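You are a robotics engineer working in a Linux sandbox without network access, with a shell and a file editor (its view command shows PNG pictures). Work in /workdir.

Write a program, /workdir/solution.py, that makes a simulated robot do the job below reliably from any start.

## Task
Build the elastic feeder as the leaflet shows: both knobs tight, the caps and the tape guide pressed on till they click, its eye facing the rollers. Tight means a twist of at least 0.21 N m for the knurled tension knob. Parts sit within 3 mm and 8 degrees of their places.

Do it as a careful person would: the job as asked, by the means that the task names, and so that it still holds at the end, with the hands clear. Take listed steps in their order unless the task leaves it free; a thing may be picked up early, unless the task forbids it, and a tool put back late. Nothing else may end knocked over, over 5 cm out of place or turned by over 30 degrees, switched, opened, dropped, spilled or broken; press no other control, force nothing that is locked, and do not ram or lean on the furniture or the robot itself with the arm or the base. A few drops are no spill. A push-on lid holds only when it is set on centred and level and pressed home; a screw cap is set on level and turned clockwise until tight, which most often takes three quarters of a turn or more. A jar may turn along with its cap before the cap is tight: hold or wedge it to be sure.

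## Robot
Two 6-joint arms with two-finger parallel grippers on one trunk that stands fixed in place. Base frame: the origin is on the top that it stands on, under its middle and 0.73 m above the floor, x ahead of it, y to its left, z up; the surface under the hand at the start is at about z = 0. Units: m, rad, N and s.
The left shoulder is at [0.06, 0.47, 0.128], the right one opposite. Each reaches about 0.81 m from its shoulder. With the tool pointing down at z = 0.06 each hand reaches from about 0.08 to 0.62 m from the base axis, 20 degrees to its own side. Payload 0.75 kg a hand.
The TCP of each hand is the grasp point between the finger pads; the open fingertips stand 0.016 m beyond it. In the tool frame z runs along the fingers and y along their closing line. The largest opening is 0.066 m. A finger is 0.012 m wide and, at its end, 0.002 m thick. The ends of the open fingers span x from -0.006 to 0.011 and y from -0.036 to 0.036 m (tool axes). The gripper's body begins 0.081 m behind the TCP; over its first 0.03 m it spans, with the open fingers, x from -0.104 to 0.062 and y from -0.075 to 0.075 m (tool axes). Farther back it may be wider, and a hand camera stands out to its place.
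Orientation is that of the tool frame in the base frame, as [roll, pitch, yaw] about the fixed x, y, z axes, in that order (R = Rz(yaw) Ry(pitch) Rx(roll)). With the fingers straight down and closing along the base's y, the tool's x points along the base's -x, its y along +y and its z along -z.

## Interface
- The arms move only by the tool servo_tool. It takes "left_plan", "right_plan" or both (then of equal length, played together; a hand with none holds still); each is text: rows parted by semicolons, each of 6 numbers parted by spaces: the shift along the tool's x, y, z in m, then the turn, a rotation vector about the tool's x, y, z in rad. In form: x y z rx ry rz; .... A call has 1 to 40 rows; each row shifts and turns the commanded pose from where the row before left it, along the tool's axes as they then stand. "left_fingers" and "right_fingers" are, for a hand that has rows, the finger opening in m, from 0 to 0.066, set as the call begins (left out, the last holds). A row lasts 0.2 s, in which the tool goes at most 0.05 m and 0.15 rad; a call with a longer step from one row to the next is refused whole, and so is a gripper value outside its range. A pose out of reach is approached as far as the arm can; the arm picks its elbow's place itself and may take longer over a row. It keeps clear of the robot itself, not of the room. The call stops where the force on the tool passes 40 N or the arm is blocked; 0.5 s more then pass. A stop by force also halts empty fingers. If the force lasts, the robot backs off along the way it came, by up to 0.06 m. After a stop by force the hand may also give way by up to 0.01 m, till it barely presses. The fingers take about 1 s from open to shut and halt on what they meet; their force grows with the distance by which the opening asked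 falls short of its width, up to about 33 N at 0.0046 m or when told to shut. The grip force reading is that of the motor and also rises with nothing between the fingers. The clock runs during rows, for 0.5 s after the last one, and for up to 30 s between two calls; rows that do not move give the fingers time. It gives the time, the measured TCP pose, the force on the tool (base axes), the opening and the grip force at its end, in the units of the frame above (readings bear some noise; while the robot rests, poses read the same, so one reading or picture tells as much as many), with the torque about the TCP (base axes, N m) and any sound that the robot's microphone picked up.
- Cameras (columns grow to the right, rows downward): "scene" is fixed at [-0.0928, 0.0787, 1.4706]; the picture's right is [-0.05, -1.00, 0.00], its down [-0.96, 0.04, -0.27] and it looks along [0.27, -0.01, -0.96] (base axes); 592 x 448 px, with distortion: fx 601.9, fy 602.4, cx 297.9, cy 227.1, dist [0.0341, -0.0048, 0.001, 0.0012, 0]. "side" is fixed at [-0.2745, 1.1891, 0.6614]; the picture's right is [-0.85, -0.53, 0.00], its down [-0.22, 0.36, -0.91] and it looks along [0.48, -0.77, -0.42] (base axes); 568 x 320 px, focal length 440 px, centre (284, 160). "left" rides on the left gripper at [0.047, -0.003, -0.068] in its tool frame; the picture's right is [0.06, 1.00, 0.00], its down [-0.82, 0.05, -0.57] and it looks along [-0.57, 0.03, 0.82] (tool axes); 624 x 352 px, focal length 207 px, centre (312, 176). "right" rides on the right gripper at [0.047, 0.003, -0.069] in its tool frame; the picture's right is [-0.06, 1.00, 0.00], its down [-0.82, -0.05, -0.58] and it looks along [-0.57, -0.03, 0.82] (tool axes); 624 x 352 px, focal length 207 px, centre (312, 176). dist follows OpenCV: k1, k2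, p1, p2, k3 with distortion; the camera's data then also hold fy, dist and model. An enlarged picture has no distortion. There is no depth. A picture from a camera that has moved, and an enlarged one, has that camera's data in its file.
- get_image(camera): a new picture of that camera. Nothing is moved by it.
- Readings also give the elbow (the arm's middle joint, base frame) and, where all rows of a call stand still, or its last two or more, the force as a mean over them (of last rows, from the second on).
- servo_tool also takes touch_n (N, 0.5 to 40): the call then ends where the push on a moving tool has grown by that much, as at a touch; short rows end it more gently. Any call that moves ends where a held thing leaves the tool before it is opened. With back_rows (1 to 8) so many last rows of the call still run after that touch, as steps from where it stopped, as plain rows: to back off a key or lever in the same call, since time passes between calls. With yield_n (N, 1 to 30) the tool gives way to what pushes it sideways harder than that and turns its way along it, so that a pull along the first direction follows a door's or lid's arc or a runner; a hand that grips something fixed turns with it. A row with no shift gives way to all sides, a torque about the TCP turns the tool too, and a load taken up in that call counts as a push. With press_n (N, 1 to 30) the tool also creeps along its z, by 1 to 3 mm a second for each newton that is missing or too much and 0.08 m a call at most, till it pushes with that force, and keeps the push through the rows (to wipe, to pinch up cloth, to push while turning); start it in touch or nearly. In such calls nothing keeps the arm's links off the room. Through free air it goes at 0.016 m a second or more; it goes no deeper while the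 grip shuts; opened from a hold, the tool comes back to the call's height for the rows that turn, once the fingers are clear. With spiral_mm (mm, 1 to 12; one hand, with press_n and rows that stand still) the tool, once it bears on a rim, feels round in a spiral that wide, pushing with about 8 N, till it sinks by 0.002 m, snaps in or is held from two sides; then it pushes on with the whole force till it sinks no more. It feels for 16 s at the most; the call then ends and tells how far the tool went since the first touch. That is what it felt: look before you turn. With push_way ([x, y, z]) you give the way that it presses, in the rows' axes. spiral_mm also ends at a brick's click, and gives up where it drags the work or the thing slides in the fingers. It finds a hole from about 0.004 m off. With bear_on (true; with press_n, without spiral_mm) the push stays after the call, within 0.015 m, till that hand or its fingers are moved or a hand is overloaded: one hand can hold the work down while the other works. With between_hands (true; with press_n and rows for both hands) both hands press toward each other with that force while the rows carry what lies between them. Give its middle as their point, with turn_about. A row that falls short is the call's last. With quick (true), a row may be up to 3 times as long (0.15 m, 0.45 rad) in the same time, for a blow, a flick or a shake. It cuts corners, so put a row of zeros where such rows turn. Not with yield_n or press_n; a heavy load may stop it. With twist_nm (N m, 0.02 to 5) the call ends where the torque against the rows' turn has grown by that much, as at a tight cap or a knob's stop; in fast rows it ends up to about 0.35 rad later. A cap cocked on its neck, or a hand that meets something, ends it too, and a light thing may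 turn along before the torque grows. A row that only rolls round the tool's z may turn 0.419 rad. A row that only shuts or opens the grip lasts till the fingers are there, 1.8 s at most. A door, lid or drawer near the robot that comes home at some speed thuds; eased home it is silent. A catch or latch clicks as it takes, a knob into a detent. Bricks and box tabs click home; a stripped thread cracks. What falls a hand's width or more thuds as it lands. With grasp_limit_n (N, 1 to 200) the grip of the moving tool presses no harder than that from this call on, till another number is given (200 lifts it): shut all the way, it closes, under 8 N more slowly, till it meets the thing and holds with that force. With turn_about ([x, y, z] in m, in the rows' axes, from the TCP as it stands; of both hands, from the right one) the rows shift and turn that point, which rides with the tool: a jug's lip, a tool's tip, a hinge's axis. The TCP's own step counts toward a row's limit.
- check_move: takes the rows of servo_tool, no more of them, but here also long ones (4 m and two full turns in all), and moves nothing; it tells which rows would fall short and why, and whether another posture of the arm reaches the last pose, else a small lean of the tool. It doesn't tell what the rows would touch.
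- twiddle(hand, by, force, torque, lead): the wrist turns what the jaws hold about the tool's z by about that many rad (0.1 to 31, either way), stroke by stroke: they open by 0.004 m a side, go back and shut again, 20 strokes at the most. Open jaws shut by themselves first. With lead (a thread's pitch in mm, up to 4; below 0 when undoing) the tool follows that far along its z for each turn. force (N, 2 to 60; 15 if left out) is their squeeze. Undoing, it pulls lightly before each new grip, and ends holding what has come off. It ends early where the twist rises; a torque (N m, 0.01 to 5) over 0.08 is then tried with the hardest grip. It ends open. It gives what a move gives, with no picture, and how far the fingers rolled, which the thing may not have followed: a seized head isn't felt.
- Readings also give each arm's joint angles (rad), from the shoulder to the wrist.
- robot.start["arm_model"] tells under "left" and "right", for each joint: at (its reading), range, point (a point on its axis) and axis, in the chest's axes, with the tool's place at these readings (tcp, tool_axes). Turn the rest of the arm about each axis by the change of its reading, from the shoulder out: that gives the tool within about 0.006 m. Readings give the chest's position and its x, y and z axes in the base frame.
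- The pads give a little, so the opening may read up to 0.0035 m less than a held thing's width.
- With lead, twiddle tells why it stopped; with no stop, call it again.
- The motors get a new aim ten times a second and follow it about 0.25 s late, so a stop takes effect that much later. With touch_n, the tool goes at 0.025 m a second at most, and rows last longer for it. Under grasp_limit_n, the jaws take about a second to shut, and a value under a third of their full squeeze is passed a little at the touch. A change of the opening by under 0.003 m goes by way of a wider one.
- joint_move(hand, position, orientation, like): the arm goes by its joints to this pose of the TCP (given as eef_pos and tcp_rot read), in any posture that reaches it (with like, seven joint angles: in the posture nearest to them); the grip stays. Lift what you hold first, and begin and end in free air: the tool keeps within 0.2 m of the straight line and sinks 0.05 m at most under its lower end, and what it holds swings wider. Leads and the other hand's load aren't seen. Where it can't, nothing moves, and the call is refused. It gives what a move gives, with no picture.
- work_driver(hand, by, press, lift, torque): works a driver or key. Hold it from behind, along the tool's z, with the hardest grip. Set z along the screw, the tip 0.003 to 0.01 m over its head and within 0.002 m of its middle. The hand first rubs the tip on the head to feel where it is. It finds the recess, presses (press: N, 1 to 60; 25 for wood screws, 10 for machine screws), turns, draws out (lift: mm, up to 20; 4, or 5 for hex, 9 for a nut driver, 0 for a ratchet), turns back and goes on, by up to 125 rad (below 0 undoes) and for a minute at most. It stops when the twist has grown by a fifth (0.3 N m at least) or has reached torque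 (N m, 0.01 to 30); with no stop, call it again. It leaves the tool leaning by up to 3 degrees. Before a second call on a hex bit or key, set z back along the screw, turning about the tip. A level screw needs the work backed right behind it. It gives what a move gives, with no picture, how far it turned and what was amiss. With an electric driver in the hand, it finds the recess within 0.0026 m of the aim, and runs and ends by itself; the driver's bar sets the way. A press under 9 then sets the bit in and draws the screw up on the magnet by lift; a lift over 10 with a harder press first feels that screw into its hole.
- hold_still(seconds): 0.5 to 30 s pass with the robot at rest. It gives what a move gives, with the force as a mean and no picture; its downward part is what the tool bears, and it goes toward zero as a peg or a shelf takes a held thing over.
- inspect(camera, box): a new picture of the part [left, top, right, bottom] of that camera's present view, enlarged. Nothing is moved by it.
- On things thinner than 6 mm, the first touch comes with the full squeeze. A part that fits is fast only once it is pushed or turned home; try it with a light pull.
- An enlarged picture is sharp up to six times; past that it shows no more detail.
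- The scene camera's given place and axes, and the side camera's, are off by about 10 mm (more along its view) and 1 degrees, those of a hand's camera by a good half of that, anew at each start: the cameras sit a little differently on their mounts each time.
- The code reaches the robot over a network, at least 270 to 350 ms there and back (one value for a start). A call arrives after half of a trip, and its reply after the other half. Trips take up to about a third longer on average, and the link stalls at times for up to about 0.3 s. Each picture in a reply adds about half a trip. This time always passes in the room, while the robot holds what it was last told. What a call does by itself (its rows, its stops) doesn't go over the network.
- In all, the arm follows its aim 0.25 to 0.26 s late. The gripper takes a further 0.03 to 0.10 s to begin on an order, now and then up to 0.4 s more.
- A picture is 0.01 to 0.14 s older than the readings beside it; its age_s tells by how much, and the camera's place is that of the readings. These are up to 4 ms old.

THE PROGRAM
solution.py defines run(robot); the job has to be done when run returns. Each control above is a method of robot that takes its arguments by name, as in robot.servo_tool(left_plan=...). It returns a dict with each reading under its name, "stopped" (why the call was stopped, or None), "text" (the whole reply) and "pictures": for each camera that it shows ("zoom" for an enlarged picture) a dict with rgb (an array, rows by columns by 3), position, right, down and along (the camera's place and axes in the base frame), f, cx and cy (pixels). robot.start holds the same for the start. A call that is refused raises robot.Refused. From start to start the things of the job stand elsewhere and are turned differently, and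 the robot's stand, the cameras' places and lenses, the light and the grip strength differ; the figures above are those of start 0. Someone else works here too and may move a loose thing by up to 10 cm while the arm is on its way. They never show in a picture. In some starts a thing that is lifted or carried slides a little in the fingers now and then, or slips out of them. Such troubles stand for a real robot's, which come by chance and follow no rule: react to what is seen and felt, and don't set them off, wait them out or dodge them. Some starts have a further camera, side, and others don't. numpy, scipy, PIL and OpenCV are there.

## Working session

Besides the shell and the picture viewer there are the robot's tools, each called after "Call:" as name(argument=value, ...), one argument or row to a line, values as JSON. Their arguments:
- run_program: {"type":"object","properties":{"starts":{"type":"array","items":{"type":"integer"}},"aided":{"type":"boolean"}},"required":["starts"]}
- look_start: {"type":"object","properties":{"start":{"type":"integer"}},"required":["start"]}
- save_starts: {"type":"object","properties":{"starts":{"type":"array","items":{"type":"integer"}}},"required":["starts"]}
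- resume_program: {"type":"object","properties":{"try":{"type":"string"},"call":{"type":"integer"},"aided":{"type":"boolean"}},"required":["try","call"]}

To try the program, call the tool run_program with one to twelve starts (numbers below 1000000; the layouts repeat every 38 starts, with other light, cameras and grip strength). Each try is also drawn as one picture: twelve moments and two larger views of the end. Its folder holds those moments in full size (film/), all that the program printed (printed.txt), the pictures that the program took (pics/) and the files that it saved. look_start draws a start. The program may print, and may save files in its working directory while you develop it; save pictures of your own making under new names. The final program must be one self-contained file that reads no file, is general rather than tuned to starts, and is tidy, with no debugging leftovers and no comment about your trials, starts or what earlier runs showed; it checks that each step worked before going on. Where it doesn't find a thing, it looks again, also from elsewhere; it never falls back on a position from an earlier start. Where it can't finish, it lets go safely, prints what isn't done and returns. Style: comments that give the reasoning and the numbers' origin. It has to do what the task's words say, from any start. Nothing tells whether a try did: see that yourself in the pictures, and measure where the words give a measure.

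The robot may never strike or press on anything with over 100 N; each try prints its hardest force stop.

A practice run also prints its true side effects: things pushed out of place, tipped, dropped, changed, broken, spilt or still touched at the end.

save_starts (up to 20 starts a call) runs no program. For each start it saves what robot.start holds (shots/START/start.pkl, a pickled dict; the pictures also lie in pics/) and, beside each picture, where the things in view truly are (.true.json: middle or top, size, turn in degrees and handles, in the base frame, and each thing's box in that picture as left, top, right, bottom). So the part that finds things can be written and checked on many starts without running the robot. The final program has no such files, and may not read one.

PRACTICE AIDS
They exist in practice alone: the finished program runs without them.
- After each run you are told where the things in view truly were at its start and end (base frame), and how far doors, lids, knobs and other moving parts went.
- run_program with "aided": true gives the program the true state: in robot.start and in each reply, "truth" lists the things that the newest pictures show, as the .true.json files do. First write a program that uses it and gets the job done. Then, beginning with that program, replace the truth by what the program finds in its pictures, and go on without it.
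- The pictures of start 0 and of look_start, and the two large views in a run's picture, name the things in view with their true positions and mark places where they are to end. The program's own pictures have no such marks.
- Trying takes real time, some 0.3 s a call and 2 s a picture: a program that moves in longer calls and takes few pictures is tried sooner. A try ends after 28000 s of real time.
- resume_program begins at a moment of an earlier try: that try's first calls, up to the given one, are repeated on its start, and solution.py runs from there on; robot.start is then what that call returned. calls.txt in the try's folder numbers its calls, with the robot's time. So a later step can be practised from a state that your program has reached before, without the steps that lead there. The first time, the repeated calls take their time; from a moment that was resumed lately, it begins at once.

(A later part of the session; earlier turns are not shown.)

```bash
cd /workdir && wc -l src/*.py && cat src/a_geom.py src/b_base.py src/c_arm.py
```

```text
   232 src/a_geom.py
    64 src/b_base.py
   346 src/c_arm.py
   250 src/d_shapes.py
   100 src/e_find.py
   224 src/f_table.py
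   200 src/g_plan.py
   624 src/h_work.py
  2040 total
import re
from itertools import chain

import cv2
import numpy as np
from scipy.spatial.transform import Rotation

MM = 0.001
DEG = np.pi / 180
UP = np.array([0.0, 0.0, 1.0])


# ---------------------------------------------------------------- frames (4 x 4 matrices)

def frame(position=(0, 0, 0), turn=None):
    T = np.eye(4)
    T[:3, 3] = position
    if turn is not None:
        T[:3, :3] = turn
    return T


def turn_by(vector):
    return cv2.Rodrigues(np.asarray(vector, float))[0]


def turn_of(R):
    return Rotation.from_matrix(R[:3, :3]).as_rotvec()


def about_y(angle):
    c, s = np.cos(angle), np.sin(angle)
    return np.array([[c, 0, s], [0, 1, 0], [-s, 0, c]])


def about_z(angle):
    c, s = np.cos(angle), np.sin(angle)
    return np.array([[c, -s, 0], [s, c, 0], [0, 0, 1]])


def small(six):
    """The frame that is shifted by six[:3] and turned by the vector six[3:]."""
    return frame(six[:3], turn_by(six[3:]))


def six_of(T):
    return np.r_[T[:3, 3], turn_of(T)]


def inverse(T):
    return frame(-T[:3, :3].T @ T[:3, 3], T[:3, :3].T)


def apply(T, points):
    return np.asarray(points) @ T[:3, :3].T + T[:3, 3]


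def shifted(T, by):
    return frame(T[:3, 3] + by, T[:3, :3])


def on_table(x, y, yaw):
    return frame((x, y, 0), about_z(yaw))


def unit(v):
    return v / (np.linalg.norm(v, axis=-1, keepdims=True) + 1e-12)


def wrap(angle):
    return (angle + np.pi) % (2 * np.pi) - np.pi


def heading(v):
    return np.arctan2(v[1], v[0])


def slope(function, x, step=1e-5):
    """Jacobian by differences."""
    y = function(x)
    return np.array([(function(x + d) - y) / step for d in np.eye(len(x)) * step]).T


# ---------------------------------------------------------------- the arms' geometry

# Link sizes as robot.start["arm_model"] gives them. The joints, in order: waist, shoulder, elbow,
# forearm roll, wrist bend, wrist roll.
SHOULDER = {"left": np.array([0.06, 0.47, 0.128]), "right": np.array([0.06, -0.47, 0.128])}
UPPER_ARM = np.array([0.06, 0.0, 0.3])
FOREARM, HAND = 0.3, 0.1997
# The joints' ranges less a margin for the readings' offsets; the elbow stays 0.2 rad short of straight.
JOINT_LOW = np.array([-2.9, -1.6, 0.40, -1.2, 0.35, -2.85])
JOINT_HIGH = np.array([2.9, 1.14, 2.95, 1.2, 2.10, 2.85])


def forward(side, q):
    R = about_z(q[0]) @ about_y(q[1])
    elbow = SHOULDER[side] + R @ UPPER_ARM
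    R = R @ about_y(q[2])
    wrist = elbow + R[:, 2] * FOREARM
    R = R @ about_z(q[3]) @ about_y(q[4]) @ about_z(q[5])
    return frame(wrist + R[:, 2] * HAND, R)


def joints_for(side, T):
    """Elbow-up joint angles; for a pose out of reach, those of the stretched arm."""
    wrist = T[:3, 3] - T[:3, 2] * HAND - SHOULDER[side]
    upper, lean = np.linalg.norm(UPPER_ARM), np.arctan2(UPPER_ARM[0], UPPER_ARM[2])
    bend = np.arccos(np.clip((wrist @ wrist - upper ** 2 - FOREARM ** 2) / (2 * upper * FOREARM), -1, 1))
    rise = np.arctan2(np.hypot(*wrist[:2]), wrist[2]) - np.arctan2(FOREARM * np.sin(bend), upper + FOREARM * np.cos(bend))
    M = (about_z(heading(wrist)) @ about_y(rise + bend)).T @ T[:3, :3]
    return np.array([heading(wrist), rise - lean, bend + lean, np.arctan2(M[1, 2], M[0, 2]),
                     np.arccos(np.clip(M[2, 2], -1, 1)), np.arctan2(M[2, 1], -M[2, 0])])


def pointing_down(position, yaw, tilt=0.0):
    """A tool pose: the hand camera looks toward yaw, and the fingers lean that way by tilt."""
    return frame(position, about_z(yaw) @ about_y(np.pi - tilt))


# ---------------------------------------------------------------- pictures

# Colours as ranges of log(red / green), log(blue / green) and log(green), each less that of the wood in
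# the same camera: that takes the light and the camera's colour cast out.
ANY = (-9, 9)
COLOURS = {"red": ((0.3, 9), (0.0, 9), ANY), "orange": ((0.17, 9), (-9, -0.1), ANY), "blue": ((-9, -0.3), (0.58, 9), ANY),
           "yellow": ((-9, 0.1), (-9, -0.35), ANY), "green": ((-9, -0.27), (0.05, 0.32), (-0.9, 9)),
           "card": ((-0.15, -0.04), (0.02, 0.18), (-0.45, 0.45)), "black": ((-0.34, -0.1), (0.2, 0.55), (-9, -0.35)),
           "metal": ((-0.34, -0.13), (0.22, 0.52), (-0.5, 9)), "white": ((-0.34, -0.13), (0.2, 0.52), (-0.4, 9)),
           "wood": ((-0.09, 0.15), (-0.3, 0.13), (-1.0, 0.5)), "not wood": (ANY, (0.13, 9), (-0.9, 9))}


class Picture:
    """A picture with its lens and the pose that its camera is believed to have."""

    def __init__(self, data):
        self.rgb = data["rgb"].astype(np.float32)
        self.focal = np.array([data["f"], data.get("fy", data["f"])])
        # The lens data count from the picture's corner, arrays from the first pixel's middle.
        self.centre = np.array([data["cx"], data["cy"]]) - 0.5
        self.distortion = data.get("dist")
        u, _, v = np.linalg.svd(np.array([data["right"], data["down"], data["along"]]).T)
        self.pose = frame(data["position"], u @ v)
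        self.size = np.array(self.rgb.shape[1::-1])
        self.layers = {}

    def wood_colour(self):
        """The log colour of the table top, or None if little of it is in view."""
        local = apply(inverse(self.pose), np.mgrid[0.06:0.6:0.008, -0.6:0.6:0.008, 0:1].reshape(3, -1).T)
        at = self.pixels(local)
        colour = np.log(self.sample(at[None])[0] + 5)[self.shows(at) & (local[:, 2] > 0.02)]
        wood = colour[(colour[:, 0] - colour[:, 2] > 0.35) & (colour[:, 0] > colour[:, 1]) & (colour[:, 1] > 3.9)]
        return np.median(wood, 0) if len(wood) > 300 else None

    def balance(self, wood):
        red, green, blue = np.moveaxis(np.log(cv2.GaussianBlur(self.rgb, (0, 0), 0.7) + 5) - wood, -1, 0)
        self.tint = np.dstack([red - green, blue - green, green]).astype(np.float32)

    def likeness(self, colour):
        """For each pixel, 0 to 1: how well it falls in the colour's ranges."""
        if colour not in self.layers:
            low, high = np.array(COLOURS[colour], np.float32).T
            inside = np.minimum(self.tint - low, high - self.tint) / np.float32([0.04, 0.05, 0.15])
            self.layers[colour] = np.clip(inside.min(-1) + 0.5, 0, 1)
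        return self.layers[colour]

    def smoothed(self, blur):
        blur = round(blur * 4) / 4
        if blur not in self.layers:
            # The root evens out the contrast between bright and shaded places.
            self.layers[blur] = cv2.GaussianBlur(np.sqrt(self.rgb), (0, 0), blur)
        return self.layers[blur]

    def changes(self, blur):
        """The products (xx, xy, yy) of the colour's slopes, scaled so that a step gives its height at any blur."""
        key = "changes", round(blur * 4) / 4
        if key not in self.layers:
            x, y = (cv2.Sobel(self.smoothed(blur), -1, *order) * (key[1] * 2.5 / 8) for order in ((1, 0), (0, 1)))
            self.layers[key] = np.dstack([(x * x).sum(-1), (x * y).sum(-1), (y * y).sum(-1)])
        return self.layers[key]

    def pixels(self, local):
        """Where points given in the camera's own frame appear."""
        xy = local[..., :2] / np.maximum(local[..., 2:], 1e-3)
        if self.distortion is not None:
            k1, k2, p1, p2 = self.distortion[:4]
            x, y = xy[..., 0], xy[..., 1]
            r2 = np.minimum(x * x + y * y, 2.0)
            radial = 1 + k1 * r2 + k2 * r2 * r2
            xy = np.stack([x * radial + 2 * p1 * x * y + p2 * (r2 + 2 * x * x),
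                           y * radial + 2 * p2 * x * y + p1 * (r2 + 2 * y * y)], -1)
        return xy * self.focal + self.centre

    def project(self, points):
        return self.pixels(apply(inverse(self.pose), points))

    def shows(self, pixels, margin=0):
        return ((pixels >= margin) & (pixels <= self.size - 1 - margin)).all(-1)

    def sample(self, pixels, image=None):
        image = self.rgb if image is None else image
        where = np.clip(pixels, -9, 9999).astype(np.float32)
        return cv2.remap(image, where[..., 0], where[..., 1], cv2.INTER_LINEAR, borderMode=cv2.BORDER_CONSTANT)


def edge_normals(picture, pose, points, along, outward):
    """Pixels of an outline's points, and the outline's outward normals in the picture."""
    at = picture.pixels(apply(pose, points))
    tangent = unit(picture.pixels(apply(pose, points + along * 1e-4)) - at)
    normal = tangent[:, ::-1] * [1, -1]
    side = ((picture.pixels(apply(pose, points + outward * 1e-4)) - at) * normal).sum(1)
    return at, normal * np.where(side < 0, -1, 1)[:, None]


def fit_outline(picture, pose, points, found, normal, spread, prior_pose, prior_weight):
    """Moves pose (thing in camera) so that points lie on the edges found; stray edges count little.

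    prior_weight is the inverse covariance of a step small(six) from prior_pose, in the thing's frame.
    Returns the pose, the edges' own information matrix and what is left of each edge's miss in pixels.
    """
    def miss(six):
        return ((picture.pixels(apply(pose @ small(six), points)) - found) * normal).sum(1)

    for round_ in range(5):
        J, left = slope(miss, np.zeros(6)), miss(np.zeros(6))
        scale = max(spread, np.median(abs(left)) * 2) if round_ < 3 else spread
        weight = 1 / (1 + (left / scale) ** 2) ** 2 / spread ** 2
        # Neighbouring edge points err alike, so several of them count as one.
        information = J.T @ (J * weight[:, None]) / 2
        pull = J.T @ (left * weight) / 2 + prior_weight @ six_of(inverse(prior_pose) @ pose)
        pose = pose @ small(-np.linalg.solve(information + prior_weight, pull))
    return pose, information, miss(np.zeros(6))


# ---------------------------------------------------------------- the feeder base in a hand's picture

BASE_HALF = np.array([0.14, 0.065])
BASE_FOOT, BASE_TOP, BASE_BEVEL = 5 * MM, 13 * MM, 1.5 * MM  # the plate stands on feet


def limb(profile, eye_out, eye_up):
    """Which corner (out, up) of a cross-section is outermost for an eye above it: that one is its outline."""
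    out, up = np.array(profile).T
    widest = np.argmax((out - np.atleast_1d(eye_out)[:, None]) / np.maximum(eye_up - up, 1e-3), 1)
    return out[widest], up[widest]


def box_outline(half, foot, top, bevel, eye):
    """Points round a bevelled box's silhouette, with the edges' directions and their outward sides."""
    parts = []
    for axis in (0, 1):
        run = np.arange(2 * MM - half[1 - axis], half[1 - axis] - 1.5 * MM, 2 * MM)
        wide = half[axis]
        section = [(wide - bevel, foot), (wide, foot + bevel), (wide, top - bevel), (wide - bevel, top)]
        for sign in (-1, 1):
            out, up = limb(section, sign * eye[axis], eye[2])
            points, along, outward = np.zeros((3, len(run), 3))
            points[:, axis], points[:, 1 - axis], points[:, 2] = sign * out, run, up
            along[:, 1 - axis], outward[:, axis] = 1, sign
            parts.append((points, along, outward))
    return [np.vstack(column) for column in zip(*parts)]


def greenness(rgb):
    return (rgb[..., 1] - rgb[..., 0]) / (rgb.sum(-1) + 30)


def fit_base(picture, guess, covariance, reach):
    """The base's pose in the camera from the edges where green meets wood, sought within reach pixels.

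    Returns the pose, the edges' information matrix and that of the guess, or None.
    """
    tint, light = greenness(picture.rgb), picture.rgb.sum(-1)
    layers = np.dstack([(tint > 0.02) & (light > 70), (tint < -0.03) & (light > 130),
                        picture.rgb[..., 1] - picture.rgb[..., 0]]).astype(np.float32)
    pose, prior = guess, np.linalg.inv(covariance)
    for width in [w for w in (60, 30, 14) if w <= reach] + [6, 3, 3]:
        points, along, outward = box_outline(BASE_HALF, BASE_FOOT, BASE_TOP, BASE_BEVEL, inverse(pose)[:3, 3])
        at, normal = edge_normals(picture, pose, points, along, outward)
        steps = np.arange(-width - 4, width + 4.1, 0.5)
        green, wood, level = np.moveaxis(picture.sample(at[:, None] + normal[:, None] * steps[:, None], layers), -1, 0)
        k = np.arange(8, len(steps) - 8)
        clean = np.minimum.reduce([green[:, k - 4], green[:, k - 7], wood[:, k + 4], wood[:, k + 7]]) > 0.9
        best = k[np.argmax(np.where(clean, level[:, k - 1] - level[:, k + 1] - 0.05 * abs(steps[k]), -1e9), 1)]
        seen = clean.any(1) & (apply(pose, points)[:, 2] > 0.02)
        if seen.sum() < 30:
            return None
        # The share of green in the pixels across the edge places it to a fraction of a pixel.
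        across = np.take_along_axis(level, best[:, None] + np.arange(-5, 6), 1)[seen]
        share = (across - across[:, -1:]) / (across[:, :1] - across[:, -1:])
        offset = steps[best[seen] - 5] + (share.sum(1) - 0.5) * 0.5
        pose, information, miss = fit_outline(picture, pose, points[seen], at[seen] + normal[seen] * offset[:, None],
                                              normal[seen], max(0.25, width / 10), guess, prior)
    if (abs(miss) < 0.5).sum() < max(30, 0.6 * len(miss)):
        return None
    return pose, information, prior


# ---------------------------------------------------------------- self-calibration

# Each joint's gear has about this much play, which no calibration removes.
PLAY = np.array([0.12, 0.06, 0.06, 0.12, 0.12, 0.13]) * DEG


class Calibration:
    """A Kalman filter over both arms' joint offsets, both hand cameras' mounts and the base's place.

    The readings are off by degrees, but by a steady angle in each joint, and every look at the base
    tells where the camera truly is.
    """
    START = {"left": 0, "right": 12}

    def __init__(self):
        arm = np.r_[np.array([1.5, 1.2, 1.2, 4, 2.5, 3]) * DEG, [7 * MM] * 3, [0.6 * DEG] * 3]
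        self.x = np.zeros(27)
        self.covariance = np.diag(np.r_[arm, arm, 1, 1, 1] ** 2)
        self.given_mount = {}

    def offsets(self, side, x=None):
        return (self.x if x is None else x)[self.START[side]:][:6]

    def mount(self, side, x=None):
        return self.given_mount[side] @ small((self.x if x is None else x)[self.START[side] + 6:][:6])

    def camera(self, side, q, x=None):
        return forward(side, q + self.offsets(side, x)) @ self.mount(side, x)

    @property
    def base(self):
        return on_table(*self.x[24:])

    def place_base(self, place, spread):
        """Forgets where the base was and takes it to be at place (x, y, yaw), give or take spread."""
        self.x[24:] = place
        self.covariance[24:], self.covariance[:, 24:] = 0, 0
        self.loosen_base(spread)

    def loosen_base(self, spread):
        self.covariance[24:, 24:] += np.diag(np.array([spread, spread, spread / BASE_HALF[0]]) ** 2)

    def expect_base(self, side, q):
        """The base's pose in this camera, its slope against the state, and the covariance from play."""
        def pose(x, play=0):
< truncated lines 354-373 >
...urn None
        pose, information, prior = fit
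        # The fit leans on the guess; taking that pull out again leaves what the picture alone says.
        alone = np.linalg.inv(information + prior * 1e-3)
        step = six_of(inverse(guess) @ pose)
        miss = step + alone @ prior @ step
        surprise = miss @ np.linalg.solve(expected + alone, miss)
        if surprise > 25:
            # Far more than chance gives for six numbers: the base, which is loose, has moved.
            self.loosen_base(5 * MM)
        self.update(miss, H, alone + play)
        #D dbg('base', side, 'surprise %.1f' % surprise, (self.x[24:] * [1e3, 1e3, 1 / DEG]).round(1), (six_of(inverse(self.base) @ picture.pose @ pose) / np.repeat([MM, DEG], 3)).round(1))
        return pose


# ---------------------------------------------------------------- moving an arm

def friction_lag(q, direction):
    """How far each joint's reading stays from its command after a move in the given directions (+1, -1).

    The shoulder's and elbow's friction grows with the weight that they hold up, and they sag.
    """
    elbow_arm = FOREARM * np.sin(q[1] + q[2])
    shoulder_arm = 0.306 * np.sin(q[1] + 0.2) + elbow_arm
    rising = np.array([-0.0024, 0.005, 0.0, -0.002, -0.002, -0.0037])
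    falling = np.array([0.0024, 0.008 + 0.078 * shoulder_arm, 0.042 * elbow_arm, 0.002, 0.002, 0.0037])
    return np.where(direction > 0, rising, falling)


# A joint is only turned back for more than this, since crossing its friction costs some accuracy.
WORTH_TURNING = np.array([1, 3, 2, 0.3, 0.3, 0.3]) / 1000
# The joints' stiffness in N m per rad, from pressing on the base and on a tight knob.
STIFFNESS = np.array([61, 320, 280, 111, 53, 15])


class Arm:
    """Moves one arm in true poses: it allows for the readings' offsets and for the joints' friction.

    aim: the joint readings wanted. command: the robot's commanded pose, which the rows shift.
    trim: what this arm has been found to need on top of that (outward, sideways, up, roll).
    """

    def __init__(self, robot, side, calibration):
        self.robot, self.side, self.calibration = robot, side, calibration
        self.lens = Picture(robot.get_image(camera=side)["pictures"][side])
        start = forward(side, self.counted(robot.start["arm_model"][side]["at"]))
        calibration.given_mount[side] = inverse(start) @ self.lens.pose
        #D dbg('mount', side, (calibration.given_mount[side][:3, 3] / MM).round(2), (apply(inverse(start), robot.start["pictures"][side]["position"]) / MM).round(2))
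        self.sounds, self.woods = [], []
        self.direction, self.trim = np.ones(6), np.zeros(4)
        self.take(robot.start)
        self.lose_track()
        # What the hand holds, and the tool's pose in that part's frame.
        self.load, self.grip = None, None

    def counted(self, angles):
        """The third reading stands for no joint, and the left arm counts its waist and rolls the other way."""
        return np.delete(angles, 2) * ([-1, 1, 1, -1, 1, -1] if self.side == "left" else 1)

    def take(self, reply):
        self.reply, self.width = reply, reply[self.side + "_grip_width"]
        read = frame(reply[self.side + "_eef_pos"], Rotation.from_euler("xyz", reply[self.side + "_tcp_rot"]).as_matrix())
        # Pose and joints are about equally noisy, 0.3 mm at the hand.
        self.q = (joints_for(self.side, read) + self.counted(reply[self.side + "_joint angles"])) / 2
        self.sounds += re.findall("snap|pop", str(reply.get("heard")))
        self.hitch = reply.get("stopped") or "out of reach" in reply["text"] and "a pose was out of reach"

    def lose_track(self):
        """After a hitch the robot commands about the measured pose, but may have backed off by a centimetre."""
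        self.aim = self.farthest = self.q
        self.command, self.lost, self.landed = self.command_for(self.q), True, False

    @property
    def pose(self):
        return forward(self.side, self.q + self.calibration.offsets(self.side))

    @property
    def aimed_pose(self):
        return forward(self.side, self.aim + self.calibration.offsets(self.side))

    @property
    def twist(self):
        """The torque about the tool's z, which is the wrist motor's own and has little friction in it."""
        return abs(forward(self.side, self.q)[:3, 2] @ self.reply[self.side + "_torque"])

    def steady_twist(self):
        """One reading is good to about 0.03 N m; the mean of four to half of that."""
        twists = [self.twist]
        for _ in range(3):
            self.play([np.zeros(6)])
            twists.append(self.twist)
        return np.mean(twists)

    def holds(self, part):
        # The pads give, and a waist is narrower than the rim.
        return -6 * MM < self.width - 2 * part.shape.radius < 2 * MM

    def readings_at(self, pose):
        return joints_for(self.side, pose) - self.calibration.offsets(self.side)

    def reaches(self, pose):
        q = self.readings_at(pose)
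        return bool((q > JOINT_LOW).all() and (q < JOINT_HIGH).all())

    def command_for(self, aim):
        """The pose to command so that the joints come to rest at these readings."""
        command = forward(self.side, aim - friction_lag(aim, self.direction) + np.r_[np.zeros(5), self.trim[3]])
        return shifted(command, about_z(aim[0]) @ self.trim[:3])

    def path_through(self, poses, step, start=None):
        """Joint readings along straight lines through the poses; the wrist rolls the way that its range allows."""
        path, offsets = [self.aim if start is None else start], self.calibration.offsets(self.side)
        for pose in poses:
            first, last = path[-1], self.readings_at(pose)
            origin = forward(self.side, first + offsets)[:3, 3]
            count = int(max(np.linalg.norm(pose[:3, 3] - origin) / step, abs(last - first).max() / 0.11)) + 1
            for share in np.arange(1, count + 1) / count:
                between = forward(self.side, first + (last - first) * share + offsets)
                between[:3, 3] = origin + (pose[:3, 3] - origin) * share
                path.append(np.clip(self.readings_at(between), JOINT_LOW - 0.04, JOINT_HIGH + 0.04))
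        return path[1:]

    def aim_at(self, aim):
        """Makes these readings the aim and notes which joints turn back for them; returns the pose to command."""
        onward = (aim - self.farthest) * self.direction
        self.aim, self.farthest, self.landed = aim, np.where((onward > 0) | (onward < -WORTH_TURNING), aim, self.farthest), False
        self.direction = np.where(onward < -WORTH_TURNING, -self.direction, self.direction)
        return self.command_for(aim)

    def follow(self, path, fingers=None, rest=0, **options):
        """Plays a path of joint readings, each commanded ahead by its friction."""
        self.play([row for aim in path for row in self.rows_to(self.aim_at(aim))] + [np.zeros(6)] * rest, fingers, **options)

    def rows_to(self, command):
        step = six_of(inverse(self.command) @ command)
        count = int(max(np.linalg.norm(step[:3]) / 0.049, np.linalg.norm(step[3:]) / 0.149)) + 1
        if abs(step[:5]).max() < 2e-5:
            # A row that only rolls may be longer.
            step[:5], count = 0, int(abs(step[5]) / 0.41) + 1
        self.command = command
        return [np.r_[turn_by(step[3:] * k / count).T @ step[:3], step[3:]] / count for k in range(count)]

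    def play(self, rows, fingers=None, **options):
        if fingers is not None:
            options[self.side + "_fingers"] = float(np.clip(fingers, 0, 0.066))
        for first in range(0, len(rows), 40):
            plan = "; ".join(" ".join("%.6f" % v for v in row) for row in rows[first:first + 40])
            self.take(self.robot.servo_tool(**{self.side + "_plan": plan}, **options))
            #D note_move(self, self.reply, rows, options)
            if self.hitch:
                return self.lose_track()

    def go(self, pose, step, **options):
        self.follow(self.path_through([pose], step), **options)

    def set_fingers(self, opening):
        """Opens or shuts on the spot; five still rows give the fingers their second."""
        self.play([np.zeros(6)] * 5, opening)

    def push(self, force):
        """Leans on what is under the hand. Each joint aims past by its share, so no force goes sideways."""
        lever = slope(lambda q: forward(self.side, q + self.calibration.offsets(self.side))[2, 3:], self.aim)[0]
        rows = [self.rows_to(self.command_for(self.aim - share * force * lever / STIFFNESS)) for share in (0.6, 0.8, 1)]
        self.play(sum(rows, []) + [np.zeros(6)] * 3)

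    def ease(self):
        """Takes a push off by aiming at the height reached, with no joint turning back: that could pull."""
        self.farthest = self.readings_at(shifted(self.aimed_pose, UP * (self.pose - self.aimed_pose)[2, 3]))
        self.follow([self.farthest], rest=1)

    def miss(self, pose):
        """What the hand lacks to be at pose, in the trim's terms; it is taken at the foot of a held part."""
        point = inverse(self.grip)[:3, 3] if self.load else np.zeros(3)
        return np.r_[about_z(-self.aim[0]) @ (apply(pose, point) - apply(self.pose, point)), turn_of(inverse(self.pose) @ pose)[2]]

    def land(self, pose, way=(), fingers=None):
        """Comes to pose from above and from one side, always alike: then the hand stops within 0.3 mm of where
        it stopped before, while small corrections on the spot get lost in the joints' friction and play."""
        above = shifted(pose, about_z(heading(pose[:3, 3] - SHOULDER[self.side])) @ [0, -6 * MM, 12 * MM])
        if way:
            self.follow(self.path_through([*way, above], 0.03), fingers, rest=1)
        else:
            self.jump(above)
        if not self.hitch:
            self.jump(pose)
        self.landed = not self.hitch
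        # The shoulder sinks while it waits, so the height is learnt at once.
        self.trim[2] = np.clip(self.trim[2] + 0.8 * self.landed * self.miss(self.aimed_pose)[2], -0.012, 0.012)

    def settle(self, pose, within):
        """Unless the hand is within that much of pose, lands there, mending the last miss; returns whether it moved."""
        outward, sideways, up, roll = self.miss(pose)
        # The roll counts as a length on the bridge.
        if np.linalg.norm([outward, sideways, roll * 0.03]) < within and abs(up) < 2.5 * MM \
                and np.linalg.norm(turn_of(inverse(self.pose) @ pose)) < 2 * DEG:
            return False
        self.trim = np.clip(self.trim + self.landed * self.miss(self.aimed_pose) * [0.9, 0.9, 0, 0.9], -0.02, 0.02)
        self.land(pose)
        return True

    def rise(self, by):
        self.go(shifted(self.aimed_pose, UP * by), step=0.015)

    def jump(self, pose):
        """Goes by the joints to pose, which over a few centimetres is straight enough.

        Rows each leave a little error in the robot's commanded pose; this sets it exactly.
        """
        command = self.aim_at(np.clip(self.readings_at(pose), JOINT_LOW - 0.04, JOINT_HIGH + 0.04))
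        like = np.insert(self.counted(np.insert(joints_for(self.side, command), 2, 0)), 2, 0)
        try:
            self.take(self.robot.joint_move(hand=self.side, position=command[:3, 3].tolist(), like=like.tolist(),
                                            orientation=Rotation.from_matrix(command[:3, :3]).as_euler("xyz").tolist()))
        except self.robot.Refused:
            # Rows get as near as the arm can.
            return self.play(self.rows_to(command))
        #D note_move(self, self.reply, [], {})
        self.command, self.lost = command, False
        if self.hitch:
            self.lose_track()

    def look(self, box=None):
        """A picture from this hand (box: a part of it, enlarged) with the camera's calibrated pose."""
        if box is None:
            reply = self.robot.get_image(camera=self.side)
        else:
            reply = self.robot.inspect(camera=self.side, box=[int(v) for v in box])
        picture = Picture(reply["pictures"][self.side if box is None else "zoom"])
        # The arm creeps on after a move, so the joints are taken from the picture's own pose.
        self.q = joints_for(self.side, picture.pose @ inverse(self.calibration.given_mount[self.side]))
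        picture.pose = self.calibration.camera(self.side, self.q)
        wood = picture.wood_colour() if box is None else None
        if wood is not None:
            self.woods.append(wood)
        picture.balance(np.median(self.woods, 0) if self.woods else np.log(picture.rgb.mean((0, 1)) + 5))
        #D note_picture(picture, self)
        return picture

    def zoom_on(self, shape, pose, slack):
        """An enlarged picture of a shape at this pose, with slack round it."""
        camera = self.calibration.camera(self.side, self.q)
        local = apply(inverse(camera) @ pose, np.vstack([shape.foot, shape.foot + UP * shape.top]))
        at, size = self.lens.pixels(local), self.lens.size
        low, high = at.min(0), at.max(0)
        # Pictures stay sharp up to six times.
        half = np.clip((((high - low) / 2 + slack * self.lens.focal / local[:, 2].mean()) / size).max(), 1 / 12, 1 / 2) * size
        middle = np.clip((low + high) / 2, half, size - half)
        return self.look(np.r_[middle - half, middle + half].round())


class Overview:
    """The fixed camera over the table; its given pose is corrected once the hands know where the base is."""

    def __init__(self, robot):
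        self.robot, self.correction, self.wood = robot, np.eye(4), None

    def look(self, box=None):
        if box is None:
            picture = Picture(self.robot.get_image(camera="scene")["pictures"]["scene"])
            wood = picture.wood_colour()
            self.wood = np.log(picture.rgb.mean((0, 1)) + 5) if wood is None else wood
        else:
            picture = Picture(self.robot.inspect(camera="scene", box=[int(v) for v in box])["pictures"]["zoom"])
        picture.pose = self.correction @ picture.pose
        picture.balance(self.wood)
        #D note_picture(picture, None)
        return picture

    def tiles(self, whole, places):
        """Enlarged pictures that cover these places; they overlap by more than a part's size."""
        at, size, overlap = whole.project(places), whole.size / 2.6, 30
        at = at[whole.shows(at)]
        if len(at):
            low, high = at.min(0), np.maximum(at.max(0), at.min(0) + size)
            counts = np.ceil((high - low - overlap) / (size - overlap) - 1e-6).astype(int)
            for x in np.linspace(low[0], high[0] - size[0], counts[0]):
                for y in np.linspace(low[1], high[1] - size[1], counts[1]):
                    corner = np.minimum([x, y], whole.size - size)
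                    if ((at > corner + overlap / 2) & (at < corner + size - overlap / 2)).all(1).any():
                        yield self.look(np.r_[corner, corner + size])
```

```bash
cd /workdir && cat src/d_shapes.py src/e_find.py
```

```text
# ---------------------------------------------------------------- the parts' shapes

def ring(radius, height, count=48, at=(0, 0)):
    """Points round a level circle, with its directions and its outward sides."""
    angle = np.arange(count) * 2 * np.pi / count
    outward = np.stack([np.cos(angle), np.sin(angle), 0 * angle], 1)
    return outward * np.reshape(radius, (-1, 1)) + np.outer(height, UP) + [*at, 0], np.cross(UP, outward), outward


def line(start, end, outward, count):
    start, end = np.asarray(start, float), np.asarray(end, float)
    points = start + (end - start) * (np.arange(count)[:, None] + 0.5) / count
    return points, np.tile(unit(end - start), (count, 1)), np.tile(outward, (count, 1))


def joined(edges):
    return [np.vstack(column) for column in zip(*edges)]


def upright_sides(profile, eye):
    """The two lines along which the eye sees past each longer upright stretch of a turned part's side."""
    edges = []
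    for (radius, low), (_, high) in zip(profile, profile[1:]):
        for sign in (-1, 1) if high - low > 5 * MM and np.hypot(*eye[:2]) > 1.1 * radius else ():
            side = about_z(heading(eye) + sign * np.arccos(radius / np.hypot(*eye[:2])))[:, 0]
            edges.append(line(side * radius + UP * low, side * radius + UP * high, side, int((high - low) / (3 * MM))))
    return edges


class Round:
    """A turned part. Its frame is at the middle of its foot, z along its axis.

    profile: its corners (radius, height) in mm, from the foot up the side and in across the top to the bore or axis.
    """
    yaws = [0.0]

    def __init__(self, colour, profile):
        self.colour, self.profile = colour, np.array(profile) * MM
        self.radius, self.height = self.profile.max(0)
        self.top, self.hole, self.rim = self.height, self.profile[-1, 0], self.profile[np.argmax(self.profile[:, 1]), 0]
        self.face = joined([ring(self.hole + (self.rim - self.hole) * share, self.height, 12) for share in (0.35, 0.75)])[0]
        self.bores, self.foot = np.array([[0, 0, self.height]]), ring(self.radius, 0, 24)[0]
        # The cross-section in cells of 0.1 mm, a little shrunk, tells which edges the part itself hides.
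        section = np.zeros((800, 800), np.uint8)
        cv2.fillPoly(section, [np.round(np.vstack([self.profile, [self.hole, 0]]) / (0.1 * MM)).astype(np.int32)], 1)
        self.solid = cv2.erode(section, np.ones((3, 3), np.uint8)) > 0

    def covers(self, x, y, margin):
        return np.hypot(x, y) < self.radius + margin

    def unhidden(self, edges, eye):
        points = edges[0]
        rays = points[:, None] + unit(eye - points)[:, None] * np.geomspace(0.3 * MM, 0.06, 24)[:, None]
        cells = np.clip(np.array([rays[..., 2], np.hypot(rays[..., 0], rays[..., 1])]) / (0.1 * MM), 0, 799).round().astype(int)
        return [column[~self.solid[tuple(cells)].any(1)] for column in edges]

    def silhouette(self, eye):
        return joined([ring(*limb(self.profile, ring(1, 0)[2] @ eye, eye[2]))] + upright_sides(self.profile, eye))

    def outline(self, eye):
        """The edges that show from afar: the silhouette, the near rim of the top, and the bore."""
        rim = ring(self.rim, self.height)
        edges = [self.silhouette(eye), [column[rim[2] @ eye > self.radius] for column in rim]]
        return joined(edges + ([ring(*self.profile[-1], 20)] if self.hole else []))

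    def details(self, eye):
        """All the edges that show close up."""
        rings = [ring(radius, height, 48 if radius > 6 * MM else 24) for radius, height in self.profile if radius]
        return self.unhidden(joined(rings + upright_sides(self.profile, eye)), eye)


class Guide(Round):
    """The tape guide: a round body and, along its y, an eye of wire."""

    def __init__(self):
        super().__init__("yellow", [(9, 0), (9, 15.5), (9, 21.5), (7, 24.2), (0, 24.2)])
        self.top = 44.5 * MM
        # The wire hides the middle of the top, so the colour is taken at the shoulder.
        self.face = ring(7.5 * MM, 22 * MM, 16)[0]

    @staticmethod
    def wire(eye):
        edges = []
        for ends in (((0, -7, 42.6), (0, 7, 42.6)), ((0, -7, 25.2), (0, 7, 25.2)), ((0, 11, 29), (0, 11, 39)), ((0, -11, 29), (0, -11, 39))):
            points, along, _ = line(*np.array(ends) * MM, UP, 10)
            side = unit(np.cross(along, points - eye))
            edges += [(points + side * sign * 1.2 * MM, along, side * sign) for sign in (-1, 1)]
        return joined(edges)


class Bridge:
    """The bar over the rollers; its holes lie along its y. Its sides mirror the table, so only its top is used."""
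    colour, yaws = "metal", np.arange(0, 180, 6) * DEG
    half, height, top, hole, radius = np.array([11, 56]) * MM, 9 * MM, 9 * MM, 3.5 * MM, 11 * MM
    bores = np.array([(0, y, 9) for y in (-42, 0, 42)]) * MM
    face = np.array([(x, y, 9) for x in (-7, 7) for y in np.linspace(-52, 52, 12)]) * MM
    foot = np.array([(x, y, 0) for x in (-11, 0, 11) for y in np.linspace(-56, 56, 15)]) * MM

    def covers(self, x, y, margin):
        return (abs(x) < self.half[0] + margin) & (abs(y) < self.half[1] + margin)

    def silhouette(self, eye):
        x, y, z = *(self.half - 0.4 * MM), self.height - 0.2 * MM
        return joined([line((sign * x, 0.003 - y, z), (sign * x, y - 0.003, z), (sign, 0, 0), 28) for sign in (-1, 1)]
                      + [line((0.003 - x, sign * y, z), (x - 0.003, sign * y, z), (0, sign, 0), 10) for sign in (-1, 1)])

    def outline(self, eye):
        return joined([self.silhouette(eye)] + [ring(self.hole, self.height - 0.6 * MM, 20, bore[:2]) for bore in self.bores])

    details = outline


def washer(radius, height, hole, bevel=0.6):
    return [(radius - bevel, 0), (radius, bevel), (radius, height - bevel), (radius - bevel, height),
            (hole + bevel, height), (hole, height - bevel)]


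def reel(radius, height, hole, waist, flange, bevel=0.6):
    """A washer with a narrower waist between two flanges."""
    corners = washer(radius, height, hole, bevel)
    return corners[:2] + [(radius, flange), (waist, flange + 0.8), (waist, height - flange - 0.8), (radius, height - flange)] + corners[2:]


# Sizes as measured in enlarged pictures from the hands.
SHAPES = {
    "small roller": Round("white", reel(12, 30, 3.5, 10.8, 3)),
    "large roller": Round("orange", reel(16, 30, 3.5, 14.8, 3)),
    "bridge": Bridge(),
    "cap": Round("red", [(8, 0), (8, 13), (5, 17), (0, 17)]),
    "guide": Guide(),
    "pad": Round("red", washer(16, 8, 4.5)),
    "plate": Round("metal", washer(29, 9, 4.5)),
    "spool": Round("card", reel(27.5, 52, 4.5, 26, 2, 0.2)),
    "collar": Round("blue", washer(13, 12, 4.5)),
    "knob": Round("black", [(14.9, 3.7), (14.55, 15), (4.4, 15)]),  # its narrow hub never shows from above
}
ORIENTED = ("bridge", "guide")  # all other parts are the same however they are turned


# ---------------------------------------------------------------- a shape in a picture

def seen_at(picture, poses, points):
    """Pixels of the same points for many poses of their thing in the camera."""
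    return picture.pixels(points @ poses[:, :3, :3].transpose(0, 2, 1) + poses[:, None, :3, 3])


def edge_match(picture, poses, edges, coarse):
    """For each pose, 0 to 1: how well these edges lie on changes of colour, give or take coarse."""
    points, _, outward = edges
    pixel = poses[0, 2, 3] / picture.focal[0]
    gap = max(0.6 * coarse, 1.1 * pixel)
    image = picture.smoothed(gap / pixel / 2)
    inner, outer = (seen_at(picture, poses, points + outward * sign * gap) for sign in (-1, 1))
    change = np.linalg.norm(picture.sample(outer, image) - picture.sample(inner, image), axis=-1)
    return (change / (change + 1.5) * picture.shows(inner, 1) * picture.shows(outer, 1)).mean(1)


def best_pose(picture, shape, guess, shifts, coarse):
    """Of the guess (thing in camera) with these shifts, the pose where outline and colours fit best, and its score."""
    poses = np.tile(guess, (len(shifts), 1, 1))
    poses[:, :3, 3] += shifts @ guess[:3, :3].T
    eye, colour = inverse(guess)[:3, 3], picture.likeness(shape.colour)
    points, _, outward = shape.silhouette(eye)
    score = edge_match(picture, poses, shape.outline(eye), coarse)
    face = seen_at(picture, poses, shape.face)
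    score += picture.sample(face, colour).mean(1)
    score -= picture.sample(seen_at(picture, poses, points + outward * 3.5 * MM), colour).mean(1) * (0.3 if shape.colour == "card" else 1)
    if shape.hole and shape.colour != "black":
        # A bore looks unlike the top round it.
        unlike = picture.sample(face, picture.tint).mean(1) - picture.sample(seen_at(picture, poses, shape.bores), picture.tint).mean(1)
        score -= (0.8 if shape.colour == "card" else 0.4) * np.clip(1 - np.linalg.norm(unlike, axis=1) / 0.35, 0, 1)
    return poses[np.argmax(score)], score.max() / 2


def steps_of(*spans):
    """All steps small(six) made of these six spans' values."""
    return np.stack(np.meshgrid(*spans, indexing="ij"), -1).reshape(-1, 6).astype(float)


def span(reach, step):
    return np.arange(-round(reach / step), round(reach / step) + 1) * step


def grid(reach, step, heights=(0,)):
    return steps_of(span(reach, step), span(reach, step), heights, 0, 0, 0)[:, :3]


def stepped(pose, steps):
    """The pose after each of many steps small(six)."""
    poses = np.tile(np.eye(4), (len(steps), 1, 1))
    poses[:, :3, 3], poses[:, :3, :3] = steps[:, :3], Rotation.from_rotvec(steps[:, 3:]).as_matrix()
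    return pose @ poses


def crispness(picture, poses, edges, blur):
    """For each pose, 0 to 1: how well these edges lie on changes of colour that run their way, give or take blur."""
    middle = poses[len(poses) // 2]
    changes = picture.changes(max(1.0, blur * picture.focal[0] / middle[2, 3]))
    x, y = edge_normals(picture, middle, *edges)[1].T
    at = seen_at(picture, poses, edges[0])
    xx, xy, yy = np.moveaxis(picture.sample(at, changes), -1, 0)
    across = np.maximum(xx * x * x + 2 * xy * x * y + yy * y * y, 0)
    change = np.maximum(np.sqrt(across) - 1.5 * np.sqrt(np.maximum(xx + yy - across, 0)), 0)
    return (change / (change + 0.4)).sum(1) / np.maximum(picture.shows(at).sum(1), 0.7 * len(x))


def fit_shape(picture, shape, expected, steps, spread, pivot=np.eye(4)):
    """The pose (thing in camera) near the expected one whose edges fit best, and its crispness.

    Poses are steps small(six) about pivot, a frame on the thing. The best few of the given steps are each refined
    by drawing others round them, again and again like the best of the last draw. A step beyond its likely spread
    costs a little score: one picture tells depth and lean poorly, so these stay unless the edges insist.
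    """
    def poses(six):
        return stepped(expected @ pivot, six) @ inverse(pivot)

    def merit(six, edges, blur):
        return crispness(picture, poses(six), edges, blur) - 0.015 * np.log1p((six / spread) ** 2).sum(1)

    random, fits, spread = np.random.default_rng(0), [], np.maximum(spread, 1e-6)
    scores = merit(steps, shape.details(inverse(expected)[:3, 3]), 0.6 * MM)
    while len(fits) < 3 and scores.max() > 0:
        first = steps[np.argmax(scores)]
        scores[np.linalg.norm((poses(steps) - poses(first[None]))[:, :2, 3], axis=1) < 1.6 * MM] = 0
        edges = shape.details(inverse(poses(first[None])[0])[:3, 3])
        best = first + random.normal(size=(25, 6)) * np.minimum(spread, [0.7 * MM] * 3 + [0.02] * 3)
        for blur in np.array([0.5, 0.5, 0.3, 0.3, 0.3, 0.15, 0.15, 0.15, 0.15]) * MM:
            draws = best.mean(0) + random.normal(size=(150, 25)) @ (best - best.mean(0)) / 4.5
            best = draws[np.argsort(-merit(draws, edges, blur))[:25]]
        step = best.mean(0)[None]
        fits.append((merit(step, edges, blur)[0], poses(step)[0], crispness(picture, poses(step), edges, blur)[0]))
    return max(fits, key=lambda fit: fit[0], default=(0, expected, 0.0))[1:]


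def turn_to_eye(picture, pose, span):
    """The guide's pose (in the camera), turned about its axis by at most span so that its y lies along the eye."""
    poses = np.array([pose @ frame(turn=about_z(yaw)) for yaw in np.arange(-span, span, 1.5 * DEG)])
    return poses[np.argmax([edge_match(picture, T[None], Guide.wire(inverse(T)[:3, 3]), 0.8 * MM)[0] for T in poses])]


def winding_shade(picture, pose):
    """How bright a spool's winding is (about -1.4 black, -0.25 white), or None where its flange hides it."""
    eye, shape = inverse(pose)[:3, 3], SHAPES["spool"]
    if np.hypot(*eye[:2]) < shape.radius + 0.1 * eye[2]:
        return None
    points = np.array([about_z(heading(eye) + a)[:, 0] * 26 * MM + UP * z for a in (-0.2, 0, 0.2) for z in (0.014, 0.02, 0.026)])
    at = seen_at(picture, pose[None], points)
    return float(np.median(picture.sample(at, picture.tint)[..., 2])) if picture.shows(at).all() else None


# ---------------------------------------------------------------- finding things

# Where things may lie, as (x, y) from and to, and the cell of a view from above.
AREA, CELL = np.array([[0.0, -0.72], [0.74, 0.72]]), 2.5 * MM


def around(position, reach):
    return np.array([position[:2] - reach, position[:2] + reach])


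def places_in(area, step):
    return np.stack(np.meshgrid(*[np.arange(a, b + step / 2, step) for a, b in area.T], [0.0]), -1).reshape(-1, 3)


def cells_shown(picture, area=AREA):
    """The grid of places on the table, within area, that covers this picture."""
    coarse = places_in(area, 0.02) + UP * 0.02
    local = apply(inverse(picture.pose), coarse)
    shown = coarse[picture.shows(picture.pixels(local), -20) & (local[:, 2] > 0.02)]
    if not len(shown):
        return None
    spans = [np.arange(a - 0.04, b + 0.04, CELL) for a, b in zip(shown.min(0)[:2], shown.max(0)[:2])]
    return np.stack(np.meshgrid(*spans, [0.0], indexing="ij"), -1)[:, :, 0]


def stands_out(layer, covers, yaws, reach):
    """For each cell: how much more of layer lies on a shape centred there than round it, and the best yaw."""
    x, y = np.mgrid[-reach:reach + 1, -reach:reach + 1] * CELL
    scores = []
    for yaw in yaws:
        u, v = x * np.cos(yaw) + y * np.sin(yaw), y * np.cos(yaw) - x * np.sin(yaw)
        inside, beside = covers(u, v, -1 * MM), covers(u, v, 8 * MM) & ~covers(u, v, 2.5 * MM)
        scores.append(cv2.filter2D(layer, -1, inside / inside.sum() - beside / beside.sum(), borderType=cv2.BORDER_CONSTANT))
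    return np.max(scores, 0), np.asarray(yaws)[np.argmax(scores, 0)]


def find_base(picture):
    """The base's place (x, y, yaw), as the green oblong of its size; its direction is still open."""
    cells = cells_shown(picture)
    layer = picture.sample(picture.project(cells + UP * BASE_TOP), picture.likeness("green"))
    score, yaw = stands_out(layer, lambda x, y, margin: (abs(x) < BASE_HALF[0] + margin) & (abs(y) < BASE_HALF[1] + margin),
                            np.arange(0, 180, 3) * DEG, 68)
    best = np.unravel_index(np.argmax(score), score.shape)
    return np.r_[cells[best][:2], yaw[best]] if score[best] > 0.45 else None


def lettering(picture, pose):
    """Above 0 if the base (pose in the camera) lies as thought, below if half a turn round: its name is at -x, -y."""
    points = np.array([(x, y, BASE_TOP / MM) for y in (-55, -53, -51, -45, -43, -41) for x in range(-130, -36, 2)]) * MM
    verdict = 0
    for sign in (1, -1):
        at = seen_at(picture, pose[None], points * [sign, sign, 1])
        name, beside = picture.sample(at, picture.tint)[0, :, 2].reshape(2, -1)
        clear = picture.shows(at).reshape(2, -1).all(0) & (picture.sample(at, picture.likeness("green")).reshape(2, -1)[1] > 0.5)
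        verdict += sign * np.clip(name - beside, -0.2, 0.5) @ clear / len(clear)
    return verdict


# The leaflet is an A3 card that leans back: how far its top is behind its lower edge, half its width, its height.
LEAFLET = np.array([0.153, 0.2125, 0.255])


def find_leaflet(pictures):
    """The frame at the middle of the leaflet's lower edge, from where card meets wood there and up its sides."""
    marks = [((0.03, across, 0.03), (-0.06, across, 0)) for across in np.linspace(-0.95, 0.95, 14)]
    marks += [((up, 0.97 * sign, up), (up, 1.04 * sign, up)) for up in np.linspace(0.03, 0.3, 6) for sign in (-1, 1)]
    card, beside = np.array(marks).transpose(1, 0, 2) * LEAFLET
    places = np.array([on_table(x, y, yaw) for x in np.arange(0.35, 0.7, 0.01) for y in np.arange(-0.36, 0.36, 0.01)
                       for yaw in np.arange(-6, 7, 3) * DEG])
    score = 0
    for picture in pictures:
        poses = inverse(picture.pose) @ places
        score += (picture.sample(seen_at(picture, poses, card), picture.likeness("not wood"))
                  * picture.sample(seen_at(picture, poses, beside), picture.likeness("wood"))).mean(1)
    return places[np.argmax(score)] if score.max() > 0.6 else None


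def find_parts(picture, kinds, level, area=AREA):
    """[(score, kind, pose)] for whatever looks like an upright part of these kinds; level(xy) is the height there."""
    cells, found = cells_shown(picture, area), []
    for kind in kinds if cells is not None else []:
        shape = SHAPES[kind]
        at = picture.project(cells + UP * shape.height)
        layer = picture.sample(at, picture.likeness(shape.colour))
        score, yaw = stands_out(layer, shape.covers, shape.yaws, 26 if kind == "bridge" else 15)
        if kind == "spool":
            # Card is nearly the colour of the wood; the dark bore in its middle marks a spool better.
            light = picture.sample(at, picture.tint)[..., 2].copy()
            bore = cv2.blur(light, (9, 9)) - cv2.GaussianBlur(light, (0, 0), 0.8)
            score = np.minimum(bore, 1) * (cv2.blur(layer, (15, 15)) > 0.4)
        peaks = np.argwhere((score == cv2.dilate(score, np.ones((5, 5)))) & (score > 0.25))
        for i, j in sorted(peaks, key=lambda peak: -score[tuple(peak)])[:6]:
            guess = inverse(picture.pose) @ frame(cells[i, j] + UP * level(cells[i, j]), about_z(yaw[i, j]))
            pose, quality = max((best_pose(picture, shape, guess @ frame(turn=about_z(turn)), grid(10 * MM, 2 * MM), 2 * MM)
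                                 for turn in (np.array([-3, 0, 3]) * DEG if kind == "bridge" else [0])), key=lambda fit: fit[1])
            pose, quality = best_pose(picture, shape, pose, grid(1.5 * MM, 0.75 * MM), 1.5 * MM)
            found.append((quality, kind, picture.pose @ pose))
    return found
```

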